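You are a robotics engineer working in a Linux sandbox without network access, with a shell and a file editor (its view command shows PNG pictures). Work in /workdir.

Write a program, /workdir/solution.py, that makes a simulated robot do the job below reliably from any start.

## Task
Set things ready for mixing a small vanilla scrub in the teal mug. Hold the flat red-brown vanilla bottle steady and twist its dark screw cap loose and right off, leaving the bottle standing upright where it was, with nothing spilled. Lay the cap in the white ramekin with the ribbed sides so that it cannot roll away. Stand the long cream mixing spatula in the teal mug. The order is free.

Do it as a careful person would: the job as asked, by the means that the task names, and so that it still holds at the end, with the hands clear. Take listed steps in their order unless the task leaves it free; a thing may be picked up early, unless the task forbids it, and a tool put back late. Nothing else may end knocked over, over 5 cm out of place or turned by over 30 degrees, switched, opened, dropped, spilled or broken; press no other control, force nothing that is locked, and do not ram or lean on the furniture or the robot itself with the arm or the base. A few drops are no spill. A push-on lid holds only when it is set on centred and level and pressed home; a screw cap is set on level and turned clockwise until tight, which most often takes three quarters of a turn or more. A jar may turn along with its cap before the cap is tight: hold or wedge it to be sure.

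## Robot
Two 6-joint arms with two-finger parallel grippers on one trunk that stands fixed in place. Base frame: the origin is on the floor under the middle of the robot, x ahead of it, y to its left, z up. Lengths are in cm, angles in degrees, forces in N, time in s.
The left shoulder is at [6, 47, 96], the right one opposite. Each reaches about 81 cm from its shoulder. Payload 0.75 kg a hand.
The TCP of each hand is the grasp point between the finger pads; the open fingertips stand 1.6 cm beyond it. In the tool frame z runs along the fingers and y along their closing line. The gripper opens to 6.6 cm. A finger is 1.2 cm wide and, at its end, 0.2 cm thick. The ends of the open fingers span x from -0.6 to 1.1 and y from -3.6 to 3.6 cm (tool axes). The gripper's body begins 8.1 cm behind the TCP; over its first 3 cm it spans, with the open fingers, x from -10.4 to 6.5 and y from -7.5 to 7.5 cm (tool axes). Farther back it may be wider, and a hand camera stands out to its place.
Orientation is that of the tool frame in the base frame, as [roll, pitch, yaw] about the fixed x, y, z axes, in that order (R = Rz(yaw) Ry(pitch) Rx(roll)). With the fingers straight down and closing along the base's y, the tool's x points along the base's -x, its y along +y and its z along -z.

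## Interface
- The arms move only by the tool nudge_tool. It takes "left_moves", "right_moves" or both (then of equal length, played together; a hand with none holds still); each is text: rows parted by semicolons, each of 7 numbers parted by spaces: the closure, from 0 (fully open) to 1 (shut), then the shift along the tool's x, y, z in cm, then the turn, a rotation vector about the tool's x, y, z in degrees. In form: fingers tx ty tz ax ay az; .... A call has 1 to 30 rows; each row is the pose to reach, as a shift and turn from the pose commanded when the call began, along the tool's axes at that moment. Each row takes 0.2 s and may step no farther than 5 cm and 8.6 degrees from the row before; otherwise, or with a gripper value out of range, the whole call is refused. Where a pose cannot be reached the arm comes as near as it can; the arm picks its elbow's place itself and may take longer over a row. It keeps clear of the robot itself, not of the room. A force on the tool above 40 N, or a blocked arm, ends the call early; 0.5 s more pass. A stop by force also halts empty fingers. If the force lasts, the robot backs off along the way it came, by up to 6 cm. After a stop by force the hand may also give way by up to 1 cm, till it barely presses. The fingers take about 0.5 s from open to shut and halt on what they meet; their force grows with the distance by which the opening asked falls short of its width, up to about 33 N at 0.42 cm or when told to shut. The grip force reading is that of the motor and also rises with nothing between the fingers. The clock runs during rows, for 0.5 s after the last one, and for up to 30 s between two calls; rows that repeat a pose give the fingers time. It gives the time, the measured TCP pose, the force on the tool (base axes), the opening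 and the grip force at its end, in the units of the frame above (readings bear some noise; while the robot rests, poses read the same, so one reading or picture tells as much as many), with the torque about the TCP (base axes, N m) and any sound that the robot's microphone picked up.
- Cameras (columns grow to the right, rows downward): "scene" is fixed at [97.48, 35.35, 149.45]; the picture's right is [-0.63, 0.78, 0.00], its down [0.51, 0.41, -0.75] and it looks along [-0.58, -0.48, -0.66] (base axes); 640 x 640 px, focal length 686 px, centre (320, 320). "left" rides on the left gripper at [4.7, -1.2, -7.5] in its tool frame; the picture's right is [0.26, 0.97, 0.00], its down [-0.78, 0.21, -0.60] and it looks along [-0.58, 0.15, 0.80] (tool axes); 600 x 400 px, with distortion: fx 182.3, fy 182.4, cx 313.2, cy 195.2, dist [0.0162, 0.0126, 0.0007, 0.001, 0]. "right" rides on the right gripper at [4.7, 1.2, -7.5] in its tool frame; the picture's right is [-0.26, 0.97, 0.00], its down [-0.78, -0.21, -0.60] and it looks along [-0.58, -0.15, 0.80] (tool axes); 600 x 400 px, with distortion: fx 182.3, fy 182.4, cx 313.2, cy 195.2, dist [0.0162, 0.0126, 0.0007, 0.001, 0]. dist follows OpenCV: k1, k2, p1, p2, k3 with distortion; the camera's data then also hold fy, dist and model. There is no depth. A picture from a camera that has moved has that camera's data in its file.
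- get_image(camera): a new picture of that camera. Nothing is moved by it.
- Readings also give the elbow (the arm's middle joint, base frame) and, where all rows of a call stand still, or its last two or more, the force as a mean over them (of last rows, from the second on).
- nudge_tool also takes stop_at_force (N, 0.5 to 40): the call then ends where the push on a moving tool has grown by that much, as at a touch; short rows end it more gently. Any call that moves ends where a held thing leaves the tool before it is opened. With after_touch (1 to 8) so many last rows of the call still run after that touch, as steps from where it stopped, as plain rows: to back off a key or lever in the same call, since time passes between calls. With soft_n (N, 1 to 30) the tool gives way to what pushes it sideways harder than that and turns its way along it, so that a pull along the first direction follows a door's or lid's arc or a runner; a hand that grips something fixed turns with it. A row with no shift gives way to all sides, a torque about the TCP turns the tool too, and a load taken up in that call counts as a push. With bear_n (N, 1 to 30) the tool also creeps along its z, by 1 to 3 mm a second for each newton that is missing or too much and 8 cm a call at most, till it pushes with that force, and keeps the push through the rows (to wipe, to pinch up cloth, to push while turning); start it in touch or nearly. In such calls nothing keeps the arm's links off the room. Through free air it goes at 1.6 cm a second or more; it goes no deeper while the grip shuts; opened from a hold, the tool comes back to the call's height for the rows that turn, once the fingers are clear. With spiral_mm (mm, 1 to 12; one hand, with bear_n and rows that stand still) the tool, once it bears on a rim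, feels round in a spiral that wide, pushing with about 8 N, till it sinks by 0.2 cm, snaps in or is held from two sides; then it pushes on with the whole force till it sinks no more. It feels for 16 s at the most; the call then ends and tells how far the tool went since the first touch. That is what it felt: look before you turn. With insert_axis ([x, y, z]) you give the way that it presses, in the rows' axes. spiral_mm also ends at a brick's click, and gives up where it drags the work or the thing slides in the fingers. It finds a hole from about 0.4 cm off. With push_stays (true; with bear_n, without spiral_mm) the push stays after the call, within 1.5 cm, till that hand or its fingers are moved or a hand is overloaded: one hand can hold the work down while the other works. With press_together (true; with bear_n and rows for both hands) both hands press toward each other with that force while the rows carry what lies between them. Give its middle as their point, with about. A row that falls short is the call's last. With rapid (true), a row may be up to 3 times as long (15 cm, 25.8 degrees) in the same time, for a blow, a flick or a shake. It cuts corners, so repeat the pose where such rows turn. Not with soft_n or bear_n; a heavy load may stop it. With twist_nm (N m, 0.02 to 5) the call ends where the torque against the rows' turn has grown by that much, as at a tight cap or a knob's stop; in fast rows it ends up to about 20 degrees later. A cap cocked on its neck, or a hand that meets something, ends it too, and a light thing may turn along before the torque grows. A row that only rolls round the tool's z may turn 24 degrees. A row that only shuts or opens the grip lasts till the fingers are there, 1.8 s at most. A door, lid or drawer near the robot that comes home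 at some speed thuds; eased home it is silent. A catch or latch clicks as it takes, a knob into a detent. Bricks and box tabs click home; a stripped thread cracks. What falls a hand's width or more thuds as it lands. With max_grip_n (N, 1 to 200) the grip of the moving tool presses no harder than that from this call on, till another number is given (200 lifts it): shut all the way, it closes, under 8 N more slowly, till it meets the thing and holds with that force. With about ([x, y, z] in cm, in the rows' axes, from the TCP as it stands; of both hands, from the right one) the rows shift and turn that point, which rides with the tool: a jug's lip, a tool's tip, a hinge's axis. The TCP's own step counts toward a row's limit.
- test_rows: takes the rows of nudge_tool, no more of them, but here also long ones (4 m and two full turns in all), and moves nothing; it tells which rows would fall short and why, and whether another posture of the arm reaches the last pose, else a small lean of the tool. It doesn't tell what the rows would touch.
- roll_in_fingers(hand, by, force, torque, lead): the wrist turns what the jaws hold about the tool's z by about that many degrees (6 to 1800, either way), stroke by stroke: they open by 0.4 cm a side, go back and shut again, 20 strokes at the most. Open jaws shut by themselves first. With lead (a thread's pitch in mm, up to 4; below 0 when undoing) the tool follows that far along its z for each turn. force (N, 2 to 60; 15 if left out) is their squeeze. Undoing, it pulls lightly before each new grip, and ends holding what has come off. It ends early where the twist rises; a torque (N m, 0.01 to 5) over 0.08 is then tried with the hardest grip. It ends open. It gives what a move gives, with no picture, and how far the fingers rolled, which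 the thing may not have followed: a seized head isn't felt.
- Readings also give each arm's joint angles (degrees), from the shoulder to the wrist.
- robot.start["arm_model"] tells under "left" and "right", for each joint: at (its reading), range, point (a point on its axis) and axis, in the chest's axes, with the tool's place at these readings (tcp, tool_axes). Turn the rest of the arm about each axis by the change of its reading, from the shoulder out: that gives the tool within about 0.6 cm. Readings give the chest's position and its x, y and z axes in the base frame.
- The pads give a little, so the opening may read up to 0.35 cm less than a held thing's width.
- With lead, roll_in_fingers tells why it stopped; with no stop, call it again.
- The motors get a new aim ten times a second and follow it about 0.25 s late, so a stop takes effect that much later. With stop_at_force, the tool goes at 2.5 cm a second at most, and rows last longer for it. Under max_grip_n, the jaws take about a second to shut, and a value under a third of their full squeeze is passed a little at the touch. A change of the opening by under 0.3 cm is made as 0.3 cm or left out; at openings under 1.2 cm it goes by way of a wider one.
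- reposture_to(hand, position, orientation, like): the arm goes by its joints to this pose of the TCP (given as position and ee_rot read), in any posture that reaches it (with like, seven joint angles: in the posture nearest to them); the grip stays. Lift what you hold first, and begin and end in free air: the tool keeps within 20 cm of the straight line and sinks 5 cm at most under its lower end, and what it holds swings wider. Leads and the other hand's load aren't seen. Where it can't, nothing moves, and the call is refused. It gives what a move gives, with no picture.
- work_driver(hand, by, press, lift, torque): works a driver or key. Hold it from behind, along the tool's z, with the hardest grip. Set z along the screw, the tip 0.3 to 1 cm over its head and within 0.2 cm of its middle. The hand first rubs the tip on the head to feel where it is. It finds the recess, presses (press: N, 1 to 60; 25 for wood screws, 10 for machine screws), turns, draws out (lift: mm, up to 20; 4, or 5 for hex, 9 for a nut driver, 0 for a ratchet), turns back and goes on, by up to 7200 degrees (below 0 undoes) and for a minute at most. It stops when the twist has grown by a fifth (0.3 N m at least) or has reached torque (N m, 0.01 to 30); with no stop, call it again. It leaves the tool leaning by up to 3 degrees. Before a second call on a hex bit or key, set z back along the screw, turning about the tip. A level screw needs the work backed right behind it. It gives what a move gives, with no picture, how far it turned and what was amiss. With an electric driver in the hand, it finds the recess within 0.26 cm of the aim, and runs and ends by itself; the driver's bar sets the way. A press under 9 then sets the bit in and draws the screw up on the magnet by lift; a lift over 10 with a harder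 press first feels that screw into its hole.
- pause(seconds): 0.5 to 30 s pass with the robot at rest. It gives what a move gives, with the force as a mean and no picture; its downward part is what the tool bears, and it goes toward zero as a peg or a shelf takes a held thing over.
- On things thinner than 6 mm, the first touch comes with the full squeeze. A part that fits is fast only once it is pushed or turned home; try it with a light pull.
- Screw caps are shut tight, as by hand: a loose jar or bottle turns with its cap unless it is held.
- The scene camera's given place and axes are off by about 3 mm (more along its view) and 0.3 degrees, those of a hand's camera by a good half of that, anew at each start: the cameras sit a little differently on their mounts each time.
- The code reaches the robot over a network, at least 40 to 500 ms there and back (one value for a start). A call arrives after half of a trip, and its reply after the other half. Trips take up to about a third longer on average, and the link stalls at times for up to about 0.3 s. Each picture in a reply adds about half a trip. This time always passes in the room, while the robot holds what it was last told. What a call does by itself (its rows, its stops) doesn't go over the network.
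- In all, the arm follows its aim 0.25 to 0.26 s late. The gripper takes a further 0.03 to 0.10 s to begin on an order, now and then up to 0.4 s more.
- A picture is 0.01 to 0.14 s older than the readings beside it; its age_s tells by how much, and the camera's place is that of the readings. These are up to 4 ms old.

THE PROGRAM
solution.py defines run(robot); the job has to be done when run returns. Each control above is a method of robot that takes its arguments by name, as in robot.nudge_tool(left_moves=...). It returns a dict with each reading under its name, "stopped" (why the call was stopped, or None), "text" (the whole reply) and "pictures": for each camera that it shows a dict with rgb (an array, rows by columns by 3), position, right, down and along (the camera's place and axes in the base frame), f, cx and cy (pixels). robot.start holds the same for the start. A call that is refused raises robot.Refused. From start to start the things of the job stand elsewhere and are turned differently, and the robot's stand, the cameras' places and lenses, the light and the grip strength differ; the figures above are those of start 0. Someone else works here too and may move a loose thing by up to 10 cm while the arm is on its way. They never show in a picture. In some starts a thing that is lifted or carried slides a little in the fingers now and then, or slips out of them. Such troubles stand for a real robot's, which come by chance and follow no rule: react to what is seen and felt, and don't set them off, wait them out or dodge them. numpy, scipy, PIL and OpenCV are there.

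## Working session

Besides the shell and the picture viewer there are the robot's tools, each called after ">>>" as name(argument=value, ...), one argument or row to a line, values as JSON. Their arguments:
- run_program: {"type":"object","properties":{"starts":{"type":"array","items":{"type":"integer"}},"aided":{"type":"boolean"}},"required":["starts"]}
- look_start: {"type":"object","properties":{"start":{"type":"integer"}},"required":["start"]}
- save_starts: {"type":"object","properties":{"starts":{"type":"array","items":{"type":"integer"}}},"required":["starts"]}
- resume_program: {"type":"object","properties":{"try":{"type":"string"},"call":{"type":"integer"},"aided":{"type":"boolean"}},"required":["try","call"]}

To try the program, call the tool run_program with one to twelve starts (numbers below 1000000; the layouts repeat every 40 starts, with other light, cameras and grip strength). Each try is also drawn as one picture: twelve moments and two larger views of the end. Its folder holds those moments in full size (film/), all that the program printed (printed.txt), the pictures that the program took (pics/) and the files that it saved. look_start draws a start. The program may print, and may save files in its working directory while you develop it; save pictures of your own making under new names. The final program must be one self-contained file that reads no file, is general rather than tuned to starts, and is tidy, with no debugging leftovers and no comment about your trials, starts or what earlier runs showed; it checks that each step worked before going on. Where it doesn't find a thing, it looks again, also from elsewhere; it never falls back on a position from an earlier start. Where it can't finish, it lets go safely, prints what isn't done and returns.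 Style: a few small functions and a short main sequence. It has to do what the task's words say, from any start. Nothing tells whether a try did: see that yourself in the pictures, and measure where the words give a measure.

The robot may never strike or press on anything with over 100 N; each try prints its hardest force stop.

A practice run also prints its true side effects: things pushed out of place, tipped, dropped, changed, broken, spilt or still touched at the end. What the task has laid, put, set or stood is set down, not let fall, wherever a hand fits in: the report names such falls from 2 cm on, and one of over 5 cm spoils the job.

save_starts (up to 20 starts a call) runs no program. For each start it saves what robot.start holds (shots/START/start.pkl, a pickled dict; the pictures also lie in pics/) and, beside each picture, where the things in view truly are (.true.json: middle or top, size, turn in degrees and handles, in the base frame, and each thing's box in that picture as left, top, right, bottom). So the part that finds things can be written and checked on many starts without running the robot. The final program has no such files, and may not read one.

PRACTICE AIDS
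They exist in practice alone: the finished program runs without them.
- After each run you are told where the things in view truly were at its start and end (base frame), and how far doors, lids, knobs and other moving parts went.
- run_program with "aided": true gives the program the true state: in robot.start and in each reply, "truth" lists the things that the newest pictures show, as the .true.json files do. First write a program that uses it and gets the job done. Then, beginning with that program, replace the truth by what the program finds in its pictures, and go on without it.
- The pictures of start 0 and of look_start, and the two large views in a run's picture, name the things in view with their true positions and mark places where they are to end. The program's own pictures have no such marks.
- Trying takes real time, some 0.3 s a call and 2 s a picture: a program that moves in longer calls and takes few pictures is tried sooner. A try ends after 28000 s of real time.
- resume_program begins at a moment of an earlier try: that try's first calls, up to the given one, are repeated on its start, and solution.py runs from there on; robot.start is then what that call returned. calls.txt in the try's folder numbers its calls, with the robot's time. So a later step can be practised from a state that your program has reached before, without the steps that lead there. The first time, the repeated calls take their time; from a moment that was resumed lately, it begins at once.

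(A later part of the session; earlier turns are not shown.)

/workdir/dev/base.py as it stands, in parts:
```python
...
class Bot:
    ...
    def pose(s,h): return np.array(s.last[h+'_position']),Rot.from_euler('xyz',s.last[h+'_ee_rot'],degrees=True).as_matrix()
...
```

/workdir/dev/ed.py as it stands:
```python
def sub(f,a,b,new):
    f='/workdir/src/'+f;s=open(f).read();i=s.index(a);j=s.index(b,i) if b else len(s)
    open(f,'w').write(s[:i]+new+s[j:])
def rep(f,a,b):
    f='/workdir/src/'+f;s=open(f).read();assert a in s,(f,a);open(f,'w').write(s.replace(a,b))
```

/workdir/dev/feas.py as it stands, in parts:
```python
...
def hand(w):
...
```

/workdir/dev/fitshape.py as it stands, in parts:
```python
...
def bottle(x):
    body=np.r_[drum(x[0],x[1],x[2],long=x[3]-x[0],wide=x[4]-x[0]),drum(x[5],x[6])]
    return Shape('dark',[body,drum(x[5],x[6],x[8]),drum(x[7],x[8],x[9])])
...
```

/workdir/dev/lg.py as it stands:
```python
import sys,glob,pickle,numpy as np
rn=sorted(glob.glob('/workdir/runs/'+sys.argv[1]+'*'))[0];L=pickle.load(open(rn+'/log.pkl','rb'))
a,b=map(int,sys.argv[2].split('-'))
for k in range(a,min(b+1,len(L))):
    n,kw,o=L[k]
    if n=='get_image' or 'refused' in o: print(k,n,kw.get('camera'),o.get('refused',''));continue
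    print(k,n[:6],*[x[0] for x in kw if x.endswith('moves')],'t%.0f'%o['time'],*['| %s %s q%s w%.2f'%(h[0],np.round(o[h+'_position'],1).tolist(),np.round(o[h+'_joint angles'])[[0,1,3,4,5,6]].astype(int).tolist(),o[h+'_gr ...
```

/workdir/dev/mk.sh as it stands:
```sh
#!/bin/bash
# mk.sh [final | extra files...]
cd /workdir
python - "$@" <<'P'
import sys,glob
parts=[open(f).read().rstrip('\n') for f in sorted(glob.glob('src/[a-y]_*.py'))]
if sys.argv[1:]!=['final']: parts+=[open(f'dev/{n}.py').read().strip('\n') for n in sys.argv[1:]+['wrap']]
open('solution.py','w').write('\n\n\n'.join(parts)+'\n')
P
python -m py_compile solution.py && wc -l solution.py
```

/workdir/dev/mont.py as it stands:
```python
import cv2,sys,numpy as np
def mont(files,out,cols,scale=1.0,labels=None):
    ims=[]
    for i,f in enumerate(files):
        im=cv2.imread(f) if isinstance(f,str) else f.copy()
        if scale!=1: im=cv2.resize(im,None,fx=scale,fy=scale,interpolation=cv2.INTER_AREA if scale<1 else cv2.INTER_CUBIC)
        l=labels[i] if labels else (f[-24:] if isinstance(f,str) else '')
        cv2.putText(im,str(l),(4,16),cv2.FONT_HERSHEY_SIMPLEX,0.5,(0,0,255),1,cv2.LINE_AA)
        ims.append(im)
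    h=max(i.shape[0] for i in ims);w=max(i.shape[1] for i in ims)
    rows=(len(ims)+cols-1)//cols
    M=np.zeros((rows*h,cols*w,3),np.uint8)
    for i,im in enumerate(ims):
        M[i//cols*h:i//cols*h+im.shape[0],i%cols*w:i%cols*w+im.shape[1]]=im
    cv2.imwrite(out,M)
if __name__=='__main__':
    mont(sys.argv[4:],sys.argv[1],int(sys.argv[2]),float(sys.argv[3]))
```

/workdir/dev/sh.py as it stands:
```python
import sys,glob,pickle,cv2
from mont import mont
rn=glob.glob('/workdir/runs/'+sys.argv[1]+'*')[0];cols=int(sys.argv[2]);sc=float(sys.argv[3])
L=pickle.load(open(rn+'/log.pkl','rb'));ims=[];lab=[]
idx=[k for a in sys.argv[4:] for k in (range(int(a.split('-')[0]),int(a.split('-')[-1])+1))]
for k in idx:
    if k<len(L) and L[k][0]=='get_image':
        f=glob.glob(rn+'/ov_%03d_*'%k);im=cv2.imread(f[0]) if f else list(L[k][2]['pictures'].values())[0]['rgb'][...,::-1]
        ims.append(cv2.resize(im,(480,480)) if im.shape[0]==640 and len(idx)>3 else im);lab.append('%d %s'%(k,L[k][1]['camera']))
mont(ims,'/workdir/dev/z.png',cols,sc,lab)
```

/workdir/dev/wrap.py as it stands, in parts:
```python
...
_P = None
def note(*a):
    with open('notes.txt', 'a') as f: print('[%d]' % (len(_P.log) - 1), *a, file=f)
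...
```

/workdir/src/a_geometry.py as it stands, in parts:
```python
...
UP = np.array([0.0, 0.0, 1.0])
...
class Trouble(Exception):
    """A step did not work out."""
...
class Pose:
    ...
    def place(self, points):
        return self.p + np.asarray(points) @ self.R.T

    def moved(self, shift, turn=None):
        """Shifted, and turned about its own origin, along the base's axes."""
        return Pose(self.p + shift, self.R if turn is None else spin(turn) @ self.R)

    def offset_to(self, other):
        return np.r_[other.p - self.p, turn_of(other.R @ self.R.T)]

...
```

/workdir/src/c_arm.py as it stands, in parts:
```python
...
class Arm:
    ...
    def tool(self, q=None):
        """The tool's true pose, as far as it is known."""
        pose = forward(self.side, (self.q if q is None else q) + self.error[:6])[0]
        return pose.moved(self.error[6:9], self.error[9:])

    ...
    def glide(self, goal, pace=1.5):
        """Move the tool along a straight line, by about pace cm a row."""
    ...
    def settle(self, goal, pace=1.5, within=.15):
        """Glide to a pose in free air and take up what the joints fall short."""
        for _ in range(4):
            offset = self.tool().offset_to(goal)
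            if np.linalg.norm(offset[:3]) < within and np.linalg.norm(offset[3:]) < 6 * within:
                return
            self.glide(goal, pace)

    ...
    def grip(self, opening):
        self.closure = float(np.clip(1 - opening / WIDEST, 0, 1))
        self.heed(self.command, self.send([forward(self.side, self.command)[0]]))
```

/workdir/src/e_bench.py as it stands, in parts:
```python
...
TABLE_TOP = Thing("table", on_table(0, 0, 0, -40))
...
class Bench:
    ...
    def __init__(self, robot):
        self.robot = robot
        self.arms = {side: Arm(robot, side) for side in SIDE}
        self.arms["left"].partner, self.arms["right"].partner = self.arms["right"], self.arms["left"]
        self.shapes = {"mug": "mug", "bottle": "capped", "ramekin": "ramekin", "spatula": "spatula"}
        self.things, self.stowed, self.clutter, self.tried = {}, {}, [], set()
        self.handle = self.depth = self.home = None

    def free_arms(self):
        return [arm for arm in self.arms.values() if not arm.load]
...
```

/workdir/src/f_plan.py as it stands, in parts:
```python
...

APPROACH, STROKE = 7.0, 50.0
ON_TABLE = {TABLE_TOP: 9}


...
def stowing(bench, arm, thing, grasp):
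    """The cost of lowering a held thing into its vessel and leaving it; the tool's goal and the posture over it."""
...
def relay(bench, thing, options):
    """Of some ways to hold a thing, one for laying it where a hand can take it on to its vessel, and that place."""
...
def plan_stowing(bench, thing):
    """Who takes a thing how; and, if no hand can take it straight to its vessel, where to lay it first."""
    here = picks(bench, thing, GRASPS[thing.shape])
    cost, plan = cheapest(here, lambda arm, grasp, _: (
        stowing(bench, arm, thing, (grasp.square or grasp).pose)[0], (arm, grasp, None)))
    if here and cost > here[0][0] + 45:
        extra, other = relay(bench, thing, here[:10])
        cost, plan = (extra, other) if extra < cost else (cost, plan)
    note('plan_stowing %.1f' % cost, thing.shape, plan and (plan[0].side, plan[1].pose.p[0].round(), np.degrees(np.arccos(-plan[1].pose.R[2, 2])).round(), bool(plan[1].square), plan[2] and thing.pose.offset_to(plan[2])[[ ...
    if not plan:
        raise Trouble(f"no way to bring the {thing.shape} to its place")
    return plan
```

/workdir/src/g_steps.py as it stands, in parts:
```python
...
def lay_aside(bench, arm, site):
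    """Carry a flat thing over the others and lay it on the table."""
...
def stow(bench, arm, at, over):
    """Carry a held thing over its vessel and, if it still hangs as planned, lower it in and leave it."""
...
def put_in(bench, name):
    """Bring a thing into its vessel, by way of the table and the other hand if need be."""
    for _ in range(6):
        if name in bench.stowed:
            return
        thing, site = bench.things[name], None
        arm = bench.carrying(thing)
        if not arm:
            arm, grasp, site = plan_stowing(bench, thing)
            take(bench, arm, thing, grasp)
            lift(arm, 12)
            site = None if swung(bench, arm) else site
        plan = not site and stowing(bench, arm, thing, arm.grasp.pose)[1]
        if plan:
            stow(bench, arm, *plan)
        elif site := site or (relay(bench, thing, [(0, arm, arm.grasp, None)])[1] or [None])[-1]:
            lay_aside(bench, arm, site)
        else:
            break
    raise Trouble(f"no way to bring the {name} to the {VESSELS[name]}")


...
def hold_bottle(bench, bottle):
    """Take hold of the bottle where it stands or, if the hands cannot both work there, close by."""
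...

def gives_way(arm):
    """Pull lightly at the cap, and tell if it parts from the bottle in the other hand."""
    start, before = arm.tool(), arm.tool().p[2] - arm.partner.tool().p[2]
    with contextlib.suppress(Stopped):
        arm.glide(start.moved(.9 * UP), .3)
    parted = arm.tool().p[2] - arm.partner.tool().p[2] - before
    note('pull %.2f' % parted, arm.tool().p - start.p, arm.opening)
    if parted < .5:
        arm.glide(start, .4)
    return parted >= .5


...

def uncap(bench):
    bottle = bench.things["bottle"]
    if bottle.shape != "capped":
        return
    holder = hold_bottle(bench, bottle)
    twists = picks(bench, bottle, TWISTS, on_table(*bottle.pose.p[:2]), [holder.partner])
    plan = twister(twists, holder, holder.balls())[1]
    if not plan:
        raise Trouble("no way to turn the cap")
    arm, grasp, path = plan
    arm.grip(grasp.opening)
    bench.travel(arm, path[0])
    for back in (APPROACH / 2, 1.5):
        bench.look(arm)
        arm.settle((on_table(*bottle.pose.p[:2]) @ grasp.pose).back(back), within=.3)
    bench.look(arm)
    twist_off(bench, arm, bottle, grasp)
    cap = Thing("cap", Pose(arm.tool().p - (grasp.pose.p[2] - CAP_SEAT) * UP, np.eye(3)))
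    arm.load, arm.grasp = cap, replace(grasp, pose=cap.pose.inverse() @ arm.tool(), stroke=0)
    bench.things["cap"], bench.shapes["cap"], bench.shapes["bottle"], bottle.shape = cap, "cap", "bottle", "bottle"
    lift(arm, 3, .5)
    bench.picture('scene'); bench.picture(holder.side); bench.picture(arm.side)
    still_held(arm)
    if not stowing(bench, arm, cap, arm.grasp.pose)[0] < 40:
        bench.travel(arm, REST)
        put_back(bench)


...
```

View /workdir/dev/z.png

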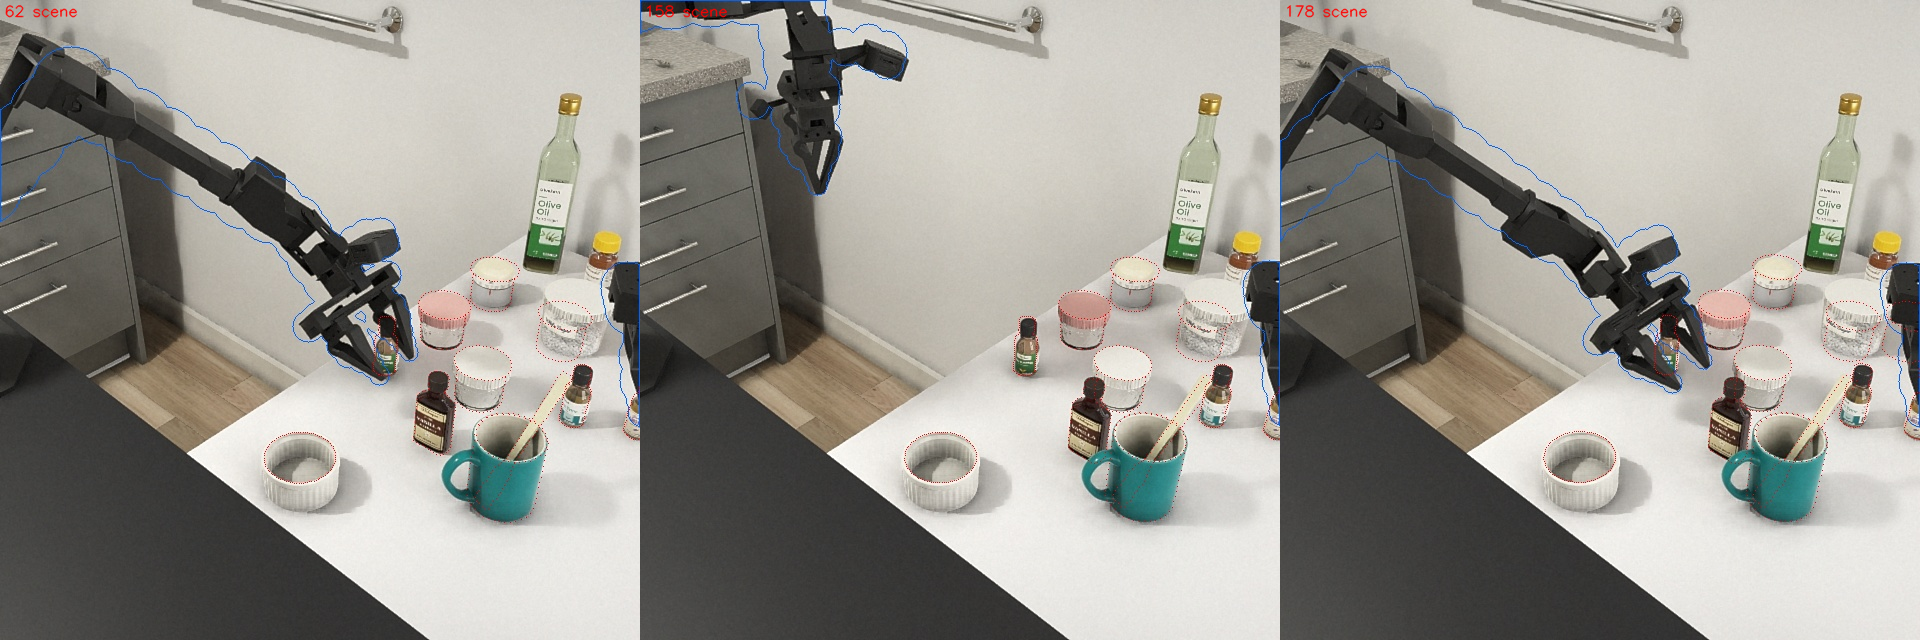

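```bash
cd /workdir/dev; python sh.py 017_start8 3 1 70-77 190-194 199-202| tail -1
```

```text
(no output)
```

View /workdir/dev/z.png

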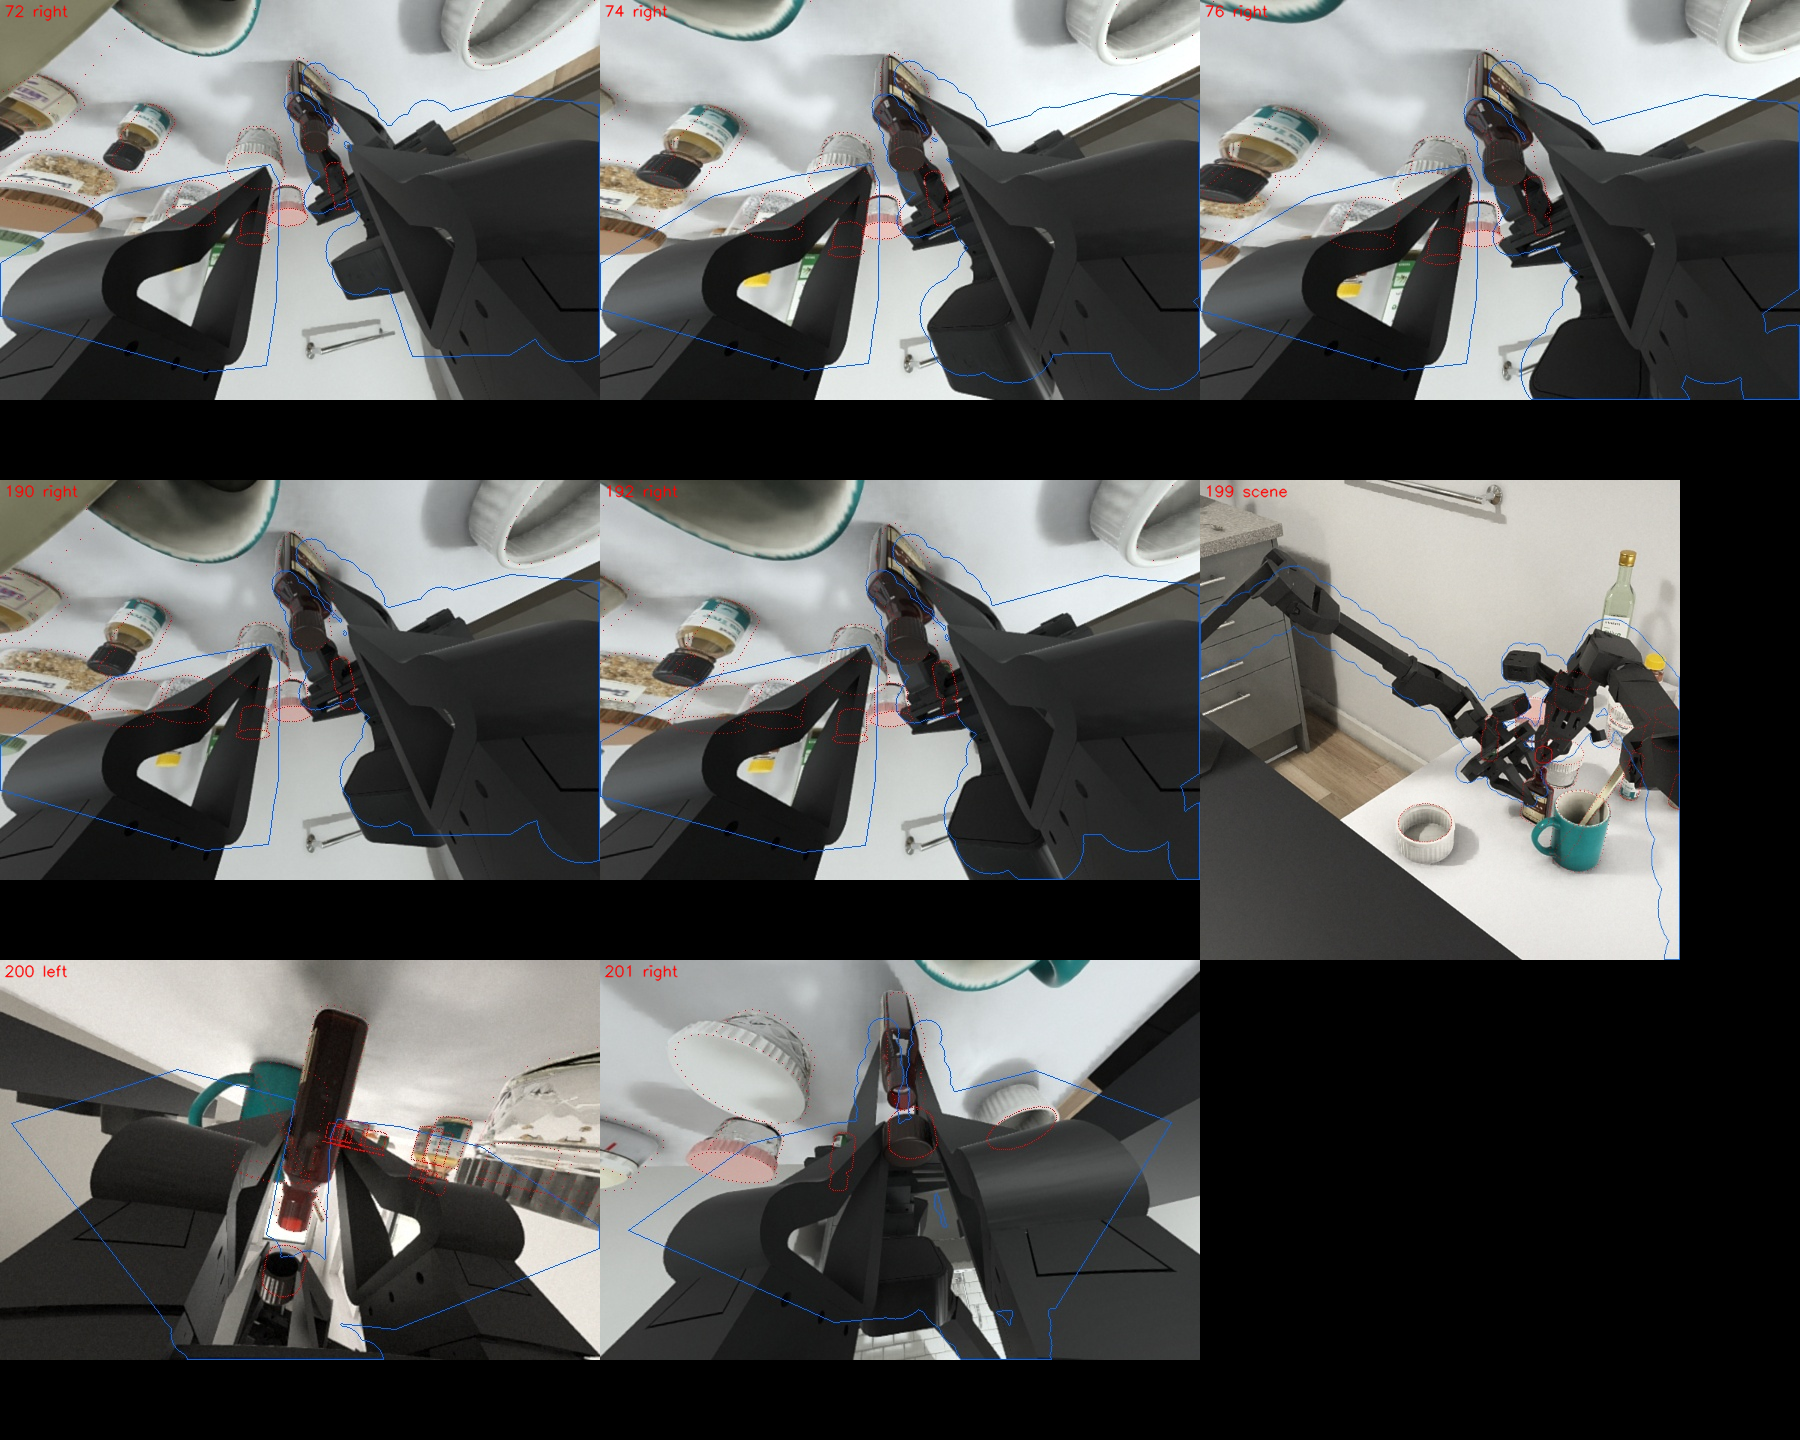

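```bash
cd /workdir/dev; cat >> wrap.py <<'E'
def tr():
    for n, k, o in _P.log[::-1]:
        if 'truth' in o:
            T = {t['name']: t for t in o['truth']}
            return ' '.join('%s %s %s' % (n[8:11], T[n].get('centre'), T[n].get('yaw')) for n in ('vanilla extract bottle', 'vanilla cap', 'mixing spatula') if n in T)
    return ''
E
python - <<'E'
from ed import *
sub('g_steps.py','def gives_way(arm):','def uncap(bench):','''def press_down(holder, bottle):
    """Keep the held bottle on the table, so that it cannot tilt in the fingers."""
    holder.glide((bottle.pose @ holder.grasp.pose).moved(-.6 * UP), .3)


def gives_way(arm):
    """Pull lightly at the cap, and tell if it parts from the bottle in the other hand."""
    start, before = arm.tool(), arm.tool().p[2] - arm.partner.tool().p[2]
    with contextlib.suppress(Stopped):
        arm.glide(start.moved(1.4 * UP), .35)
    parted = arm.tool().p[2] - arm.partner.tool().p[2] - before
    note('pull %.2f' % parted, arm.tool().p - start.p, arm.opening, tr())
    if parted < .55:
        arm.glide(start, .4)
    return parted >= .55


def twist_off(bench, arm, bottle, grasp):
    """Turn the cap stroke by stroke till it comes away in the fingers."""
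    holder = arm.partner
    for _ in range(24):
        drift = (holder.tool().p - bottle.pose.place(holder.grasp.pose.p)) * [1, 1, 0]
        start = Pose(bottle.pose.p + drift + (grasp.pose.p[2] + min(bench.unscrewed / 1200, .3)) * UP, grasp.pose.R)
        arm.settle(start, 2.5, within=.2)
        arm.grip(0)
        note('stroke', bench.unscrewed, arm.opening, start.offset_to(arm.tool())[:3], tr())
        if abs(arm.opening - grasp.width) > .35:
            raise Trouble(f"the {arm.side} hand missed the cap")
        arm.glide(arm.tool().moved(0, STROKE * UP), 2.5)
        bench.unscrewed += STROKE
        note('turned', start.offset_to(arm.tool())[:3], (bottle.pose @ holder.grasp.pose).offset_to(holder.tool())[:3], tr())
        if bench.unscrewed > LEAST_TURN and gives_way(arm):
            return
        arm.grip(3.8)
        if bench.unscrewed > LEAST_TURN:
            press_down(holder, bottle)
    raise Trouble("the cap does not come off")


''')
rep('g_steps.py','''    holder = hold_bottle(bench, bottle)
''','''    holder = hold_bottle(bench, bottle)
    press_down(holder, bottle)
''')
rep('f_plan.py','APPROACH, STROKE = 7.0, 50.0','APPROACH, STROKE, LEAST_TURN = 7.0, 50.0, 270.0')
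rep('e_bench.py','''        self.handle = self.depth = self.home = None
''','''        self.handle = self.depth = self.home = None
        self.unscrewed = 0
''')
rep('g_steps.py','''        plan = not site and stowing(bench, arm, thing, arm.grasp.pose)[1]
        if plan:
            stow(bench, arm, *plan)
        elif site := site or (relay(bench, thing, [(0, arm, arm.grasp, None)])[1] or [None])[-1]:
            lay_aside(bench, arm, site)
        else:
            break
''','''        cost, plan = (np.inf, None) if site else stowing(bench, arm, thing, arm.grasp.pose)
        if not site and cost > AWKWARD:
            extra, other = relay(bench, thing, [(0, arm, arm.grasp, None)])
            site = other[-1] if extra < cost else None
        note('put_in %.1f' % cost, site and site.p)
        if site:
            lay_aside(bench, arm, site)
        elif plan:
            stow(bench, arm, *plan)
        else:
            break
''')
rep('g_steps.py','[0] < 40:','[0] < AWKWARD:')
rep('f_plan.py','here[0][0] + 45','here[0][0] + AWKWARD')
rep('f_plan.py','ON_TABLE = {TABLE_TOP: 9}','ON_TABLE = {TABLE_TOP: 9}\nAWKWARD = 45')
E
cd ..; bash dev/mk.sh
```

```text
1500 solution.py
```

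>>> run_program(
  starts=[8,36],
  aided=true,
)

```text
start 8: the program ran to its end; ended at 193 s after 153 calls; force stops 0; side effects: none; picture: runs/018_start8/film.png
truly, at the start (base frame, cm): vanilla extract bottle middle [44.2, -0.9, 81.1], turned -85.0 degrees; vanilla cap middle [44.2, -0.9, 85.8], turned -85.0 degrees; table ramekin top [28.0, 5.9, 76.8], turned -123.0 degrees; mixing spatula middle [41.6, 11.9, 76.2], turned -59.0 degrees; mug middle [40.5, -11.2, 80.7], turned 150.0 degrees; ramekin middle [28.0, 5.9, 78.3], turned -123.0 degrees; lid middle [51.5, 12.5, 83.4], turned -70.0 degrees; lid middle [60.0, -11.5, 83.4], turned -105.0 degrees; gift jar lid middle [55.5, 0.0, 81.1], turned -90.0 degrees; lid middle [63.5, -18.5, 83.4], turned -80.0 degrees; eucalyptus oil bottle middle [51.5, 12.5, 80.0], turned -70.0 degrees; tea tree oil bottle middle [60.0, -11.5, 80.0], turned -105.0 degrees; small gift jar middle [55.5, 0.0, 78.8], turned -90.0 degrees; lavender oil bottle middle [63.5, -18.5, 80.0], turned -80.0 degrees; metal screw band middle [58.5, -35.1, 76.8], turned -60.0 degrees
truly, at the end (base frame, cm): vanilla extract bottle middle [44.4, -1.0, 81.1], turned -85.0 degrees; vanilla cap middle [28.2, 5.4, 77.5], turned 58.0 degrees; table ramekin top [28.0, 5.6, 76.8], turned -122.0 degrees; mixing spatula middle [44.0, -12.7, 83.9], turned 167.0 degrees; mug middle [40.5, -11.2, 80.7], turned 151.0 degrees; lid middle [51.5, 12.5, 83.4], turned -70.0 degrees; eucalyptus oil bottle middle [51.5, 12.5, 80.0], turned -70.0 degrees; ramekin middle [28.0, 5.6, 78.3], turned -122.0 degrees; metal screw band middle [58.5, -35.1, 76.8], turned -60.0 degrees; flat metal lid middle [58.5, -35.2, 76.1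], turned -76.0 degrees; lid middle [63.5, -18.5, 83.4], turned -80.0 degrees; lid middle [60.0, -11.5, 83.4], turned -105.0 degrees; honey bottle middle [61.6, -45.9, 78.8], turned -66.0 degrees; lavender oil bottle middle [63.5, -18.5, 80.0], turned -80.0 degrees; tea tree oil bottle middle [60.0, -11.5, 80.0], turned -105.0 degrees; gift jar lid middle [63.0, 11.5, 81.1], turned -50.0 degrees
truly, parts that move: dial turns from 0 (shut) to 355 (open) degrees: 0 at the start, 0 to 0 on the way, 0 at the end
Done.

start 36: the program ran to its end; ended at 91 s after 66 calls; force stops 1, the hardest at 40 N; side effects: spatula is still touched; picture: runs/018_start36/film.png
truly, at the start (base frame, cm): vanilla extract bottle middle [43.7, 2.9, 81.1], turned -84.0 degrees; vanilla cap middle [43.7, 2.9, 85.8], turned -84.0 degrees; table ramekin top [31.4, 20.0, 76.8], turned 91.0 degrees; mixing spatula middle [44.0, 17.5, 76.2], turned -69.0 degrees; mug middle [33.1, -7.3, 80.7], turned -149.0 degrees; ramekin middle [31.4, 20.0, 78.3], turned 91.0 degrees; lid middle [51.5, 17.5, 83.4], turned -70.0 degrees; lid middle [60.0, -6.5, 83.4], turned -105.0 degrees; gift jar lid middle [55.5, 5.0, 81.1], turned -90.0 degrees; eucalyptus oil bottle middle [51.5, 17.5, 80.0], turned -70.0 degrees; tea tree oil bottle middle [60.0, -6.5, 80.0], turned -105.0 degrees; lid middle [63.5, -13.5, 83.4], turned -80.0 degrees; small gift jar middle [55.5, 5.0, 78.8], turned -90.0 degrees; lavender oil bottle middle [63.5, -13.5, 80.0], turned -80.0 degrees; gift jar lid middle [63.0, 16.5, 81.1], turned -50.0 degrees; metal screw band middle [58.5, -30.2, 76.8], turned -60.0 degrees
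truly, at the end (base frame, cm): vanilla extract bottle middle [43.7, 2.9, 81.1], turned -84.0 degrees; vanilla cap middle [43.7, 2.9, 85.8], turned -84.0 degrees; table ramekin top [31.4, 20.0, 76.8], turned 91.0 degrees; mixing spatula middle [35.3, 28.6, 113.2], turned -32.0 degrees; mug middle [33.4, -8.2, 80.7], turned -148.0 degrees; ramekin middle [31.4, 20.0, 78.3], turned 91.0 degrees; lid middle [51.5, 17.5, 83.4], turned -70.0 degrees; metal screw band middle [58.5, -30.2, 76.8], turned -60.0 degrees; flat metal lid middle [58.5, -30.2, 76.1], turned -76.0 degrees; honey bottle middle [61.6, -40.9, 78.8], turned -66.0 degrees; eucalyptus oil bottle middle [51.5, 17.5, 80.0], turned -70.0 degrees; lid middle [63.5, -13.5, 83.4], turned -80.0 degrees; lid middle [60.0, -6.5, 83.4], turned -105.0 degrees; quilted glass jar middle [61.1, -49.9, 81.1], turned -90.0 degrees; lavender oil bottle middle [63.5, -13.5, 80.0], turned -80.0 degrees
truly, parts that move: dial turns from 0 (shut) to 355 (open) degrees: 0 at the start, 0 to 0 on the way, 0 at the end
Trouble: the left arm was stopped: stopped in row 15 (left hand): the force on the tool passed its limit at 40 N (the readings are from after the stop); the commanded pose is now the measured one
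Trouble: no way to bring the spatula to the mug
Trouble: no way to bring the spatula to the mug
Not done
```

```bash
cd /workdir; grep -E "stroke|turned|pull|stow|cap_in|put_in|cpu" runs/018_start8/notes.txt | cut -c1-190; echo; cut -c1-190 runs/018_start36/notes.txt
```

```text
[17] plan_stowing 4.7 spatula ('left', np.float64(-4.0), np.float64(0.0), False, None)
[31] put_in 4.4 None
[43] stow [ 0.06  0.03 -0.17  0.33 -0.02 -0.09]
[76] stroke 0 2.23 [ 0.11  0.12 -0.13] ext [44.5, -1.1, 81.1] -86.0 cap [44.4, -1.1, 85.8] -86.0 pat [44.0, -12.7, 83.9] 167.0
[77] turned [ 0.03  0.16 -0.02] [ 0.26 -0.14 -0.08] ext [44.5, -1.1, 81.1] -86.0 cap [44.5, -1.1, 85.8] -36.0 pat [44.0, -12.7, 83.9] 167.0
[82] stroke 50.0 2.22 [0.   0.06 0.18] ext [44.5, -1.1, 81.1] -86.0 cap [44.5, -1.1, 85.8] -36.0 pat [44.0, -12.7, 83.9] 167.0
[83] turned [-0.08  0.01  0.18] [ 0.17 -0.24 -0.1 ] ext [44.5, -1.2, 81.1] -86.0 cap [44.4, -1.2, 85.9] 14.0 pat [44.0, -12.7, 83.9] 167.0
[87] stroke 100.0 2.22 [0.   0.02 0.15] ext [44.5, -1.2, 81.1] -86.0 cap [44.4, -1.2, 85.9] 14.0 pat [44.0, -12.7, 83.9] 167.0
[88] turned [-0.04 -0.    0.21] [ 0.09 -0.31 -0.1 ] ext [44.4, -1.2, 81.1] -86.0 cap [44.4, -1.2, 85.9] 64.0 pat [44.0, -12.7, 83.9] 167.0
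[92] stroke 150.0 2.22 [-0.01 -0.04 -0.09] ext [44.4, -1.3, 81.1] -86.0 cap [44.4, -1.2, 86.0] 64.0 pat [44.0, -12.7, 83.9] 167.0
[93] turned [-0.16 -0.03 -0.07] [ 0.08 -0.34 -0.13] ext [44.4, -1.3, 81.1] -86.0 cap [44.3, -1.3, 86.0] 113.0 pat [44.0, -12.7, 83.9] 167.0
[97] stroke 200.0 2.21 [ 0.05 -0.03  0.07] ext [44.4, -1.3, 81.1] -86.0 cap [44.3, -1.3, 86.0] 113.0 pat [44.0, -12.7, 83.9] 167.0
[98] turned [-0.07 -0.01  0.09] [-0.   -0.41 -0.13] ext [44.3, -1.4, 81.1] -86.0 cap [44.3, -1.3, 86.1] 163.0 pat [44.0, -12.7, 83.9] 167.0
[103] stroke 250.0 2.21 [-0.03 -0.03  0.04] ext [44.3, -1.3, 81.1] -86.0 cap [44.3, -1.3, 86.1] 163.0 pat [44.0, -12.7, 83.9] 167.0
[104] turned [ 0.06 -0.02  0.12] [ 0.09 -0.35 -0.12] ext [44.3, -1.3, 81.1] -86.0 cap [44.3, -1.3, 86.1] -147.0 pat [44.0, -12.7, 83.9] 167.0
[105] pull 0.10 [-0.1  -0.27  0.27] 2.21 ext [44.2, -1.6, 81.4] -86.0 cap [44.1, -1.6, 86.4] -147.0 pat [44.0, -12.7, 83.9] 167.0
[110] stroke 300.0 2.21 [-0.   -0.1  -0.13] ext [44.4, -1.2, 81.1] -85.0 cap [44.4, -1.2, 86.1] -146.0 pat [44.0, -12.7, 83.9] 167.0
[111] turned [-0.14 -0.06 -0.16] [ 0.08 -0.3  -0.11] ext [44.3, -1.3, 81.1] -86.0 cap [44.3, -1.3, 86.2] -96.0 pat [44.0, -12.7, 83.9] 167.0
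[112] pull 0.18 [-0.03 -0.26  0.42] 2.21 ext [44.2, -1.5, 81.4] -86.0 cap [44.2, -1.5, 86.5] -96.0 pat [44.0, -12.7, 83.9] 167.0
[119] stroke 350.0 2.22 [-0.05 -0.03  0.06] ext [44.4, -1.1, 81.1] -85.0 cap [44.4, -1.1, 86.2] -96.0 pat [44.0, -12.7, 83.9] 167.0
[120] turned [-0.04 -0.01  0.17] [ 0.13 -0.12 -0.13] ext [44.4, -1.1, 81.1] -85.0 cap [44.3, -1.1, 86.2] -46.0 pat [44.0, -12.7, 83.9] 167.0
[121] pull 1.20 [ 0.12 -0.07  1.2 ] 2.22 ext [44.4, -1.1, 81.1] -85.0 cap [44.4, -1.1, 87.5] -45.0 pat [44.0, -12.7, 83.9] 167.0
[125] put_in 13.7 None
[137] stow [-0.07 -0.21 -0.14  0.04  0.21  0.33]
[144] cap_in right 34.4 1.00
[144] cap_in scene 7.7 0.99
[153] cpu 13

[17] plan_stowing 2.9 spatula ('left', np.float64(-4.0), np.float64(0.0), False, None)
[20] check mug 0.00 0.00 [0.12 0.33 0.  ]
[20] check capped 0.00 0.00 [0. 0. 0.]
[20] check ramekin 1.00 1.02 [-0.03 -0.03  0.  ]
[20] check spatula 0.53 1.06 [-0.05 -0.11  0.  ]
[21] look left spatula 1.00 0.97 [ 0.06  0.07  0.07  0.62  0.69  0.34 -0.32  0.37  0.02 -0.04 -0.02 -0.21] [43.28 17.59 76.  ]
[23] look left spatula 1.00 0.87 [ 0.    0.09  0.07  0.69  0.68  0.25 -0.37  0.4  -0.01 -0.24 -0.12 -0.19] [43.27 17.55 76.  ]
[25] look left spatula 1.00 0.97 [-0.04  0.06  0.11  0.78  0.65  0.22 -0.37  0.4   0.03 -0.36 -0.1   0.02] [43.3  17.56 76.  ]
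[26] at [-0.08 -0.   -0.07  0.03  0.01 -0.23]
[27] took spatula 1.16 [-0.21 -0.36 -0.07  0.03 -0.12 -0.5 ]
[31] hanging (-1, 0) [ 48. 221.  52.] [ 48. 224.  51.]
[31] put_in 0.8 None
[35] check mug 0.70 1.49 [-0.02  0.07  0.  ]
[35] check capped 1.00 0.97 [0.05 0.09 0.  ]
[35] check ramekin 1.00 1.07 [-0.04  0.    0.  ]
[36] look left mug 0.00 0.00 [-0.08  0.11  0.01  0.77  0.79  0.17 -0.39  0.34  0.02 -0.52 -0.15  0.02] [33.88 -6.26 76.  ]
[39] hanging (-116, -1.5) [ 17. 214.  41.] [ 18. 558.  44.]
[40] STOPPED nudge_tool stopped in row 15 (left hand): the force on the tool passed its limit at 40 N (the readings are from after the stop); the commanded pose is now the measured one
[40] TROUBLE the left arm was stopped: stopped in row 15 (left hand): the force on the tool passed its limit at 40 N (the readings are from after the stop); the commanded pose is now the mea
[53] put_in inf None
[53] TROUBLE no way to bring the spatula to the mug
[64] put_in inf None
[64] TROUBLE no way to bring the spatula to the mug
[66] cpu 30
```

```bash
cd /workdir/dev; python sh.py 018_start36 3 1 29-31 37-39 | tail -1; python lg.py 018_start36 27-41 left
```

```text
27 nudge_ l t32 | l [42.4, 20.5, 77.6] q[36, 35, 96, -1, 49, -33] w1.16 
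28 nudge_ l t34 | l [42.5, 20.8, 89.3] q[36, 23, 90, -1, 67, -34] w1.16 
29 get_image scene 
30 get_image left 
31 get_image right 
32 repost t37 | l [37.8, 3.4, 96.8] q[44, 23, 83, 36, 56, 26] w1.16 
33 repost t39 | l [33.2, -8.0, 110.1] q[51, 23, 77, 74, 45, 85] w1.16 
34 repost t40 | l [34.0, -9.2, 100.0] q[51, 32, 78, 74, 45, 85] w1.16 
35 get_image scene 
36 get_image left 
37 get_image scene 
38 get_image left 
39 get_image right 
40 nudge_ l t44 | l [34.2, -11.9, 87.0] q[53, 49, 77, 98, 43, 58] w1.16 stopped in row 15 (left hand): the force on the tool passed its limit at 40 N (the readings are from after the stop); the commanded pose is now the measured one
41 nudge_ r t45 | l [34.1, -11.9, 87.0] q[53, 49, 77, 98, 43, 58] w1.16 
```

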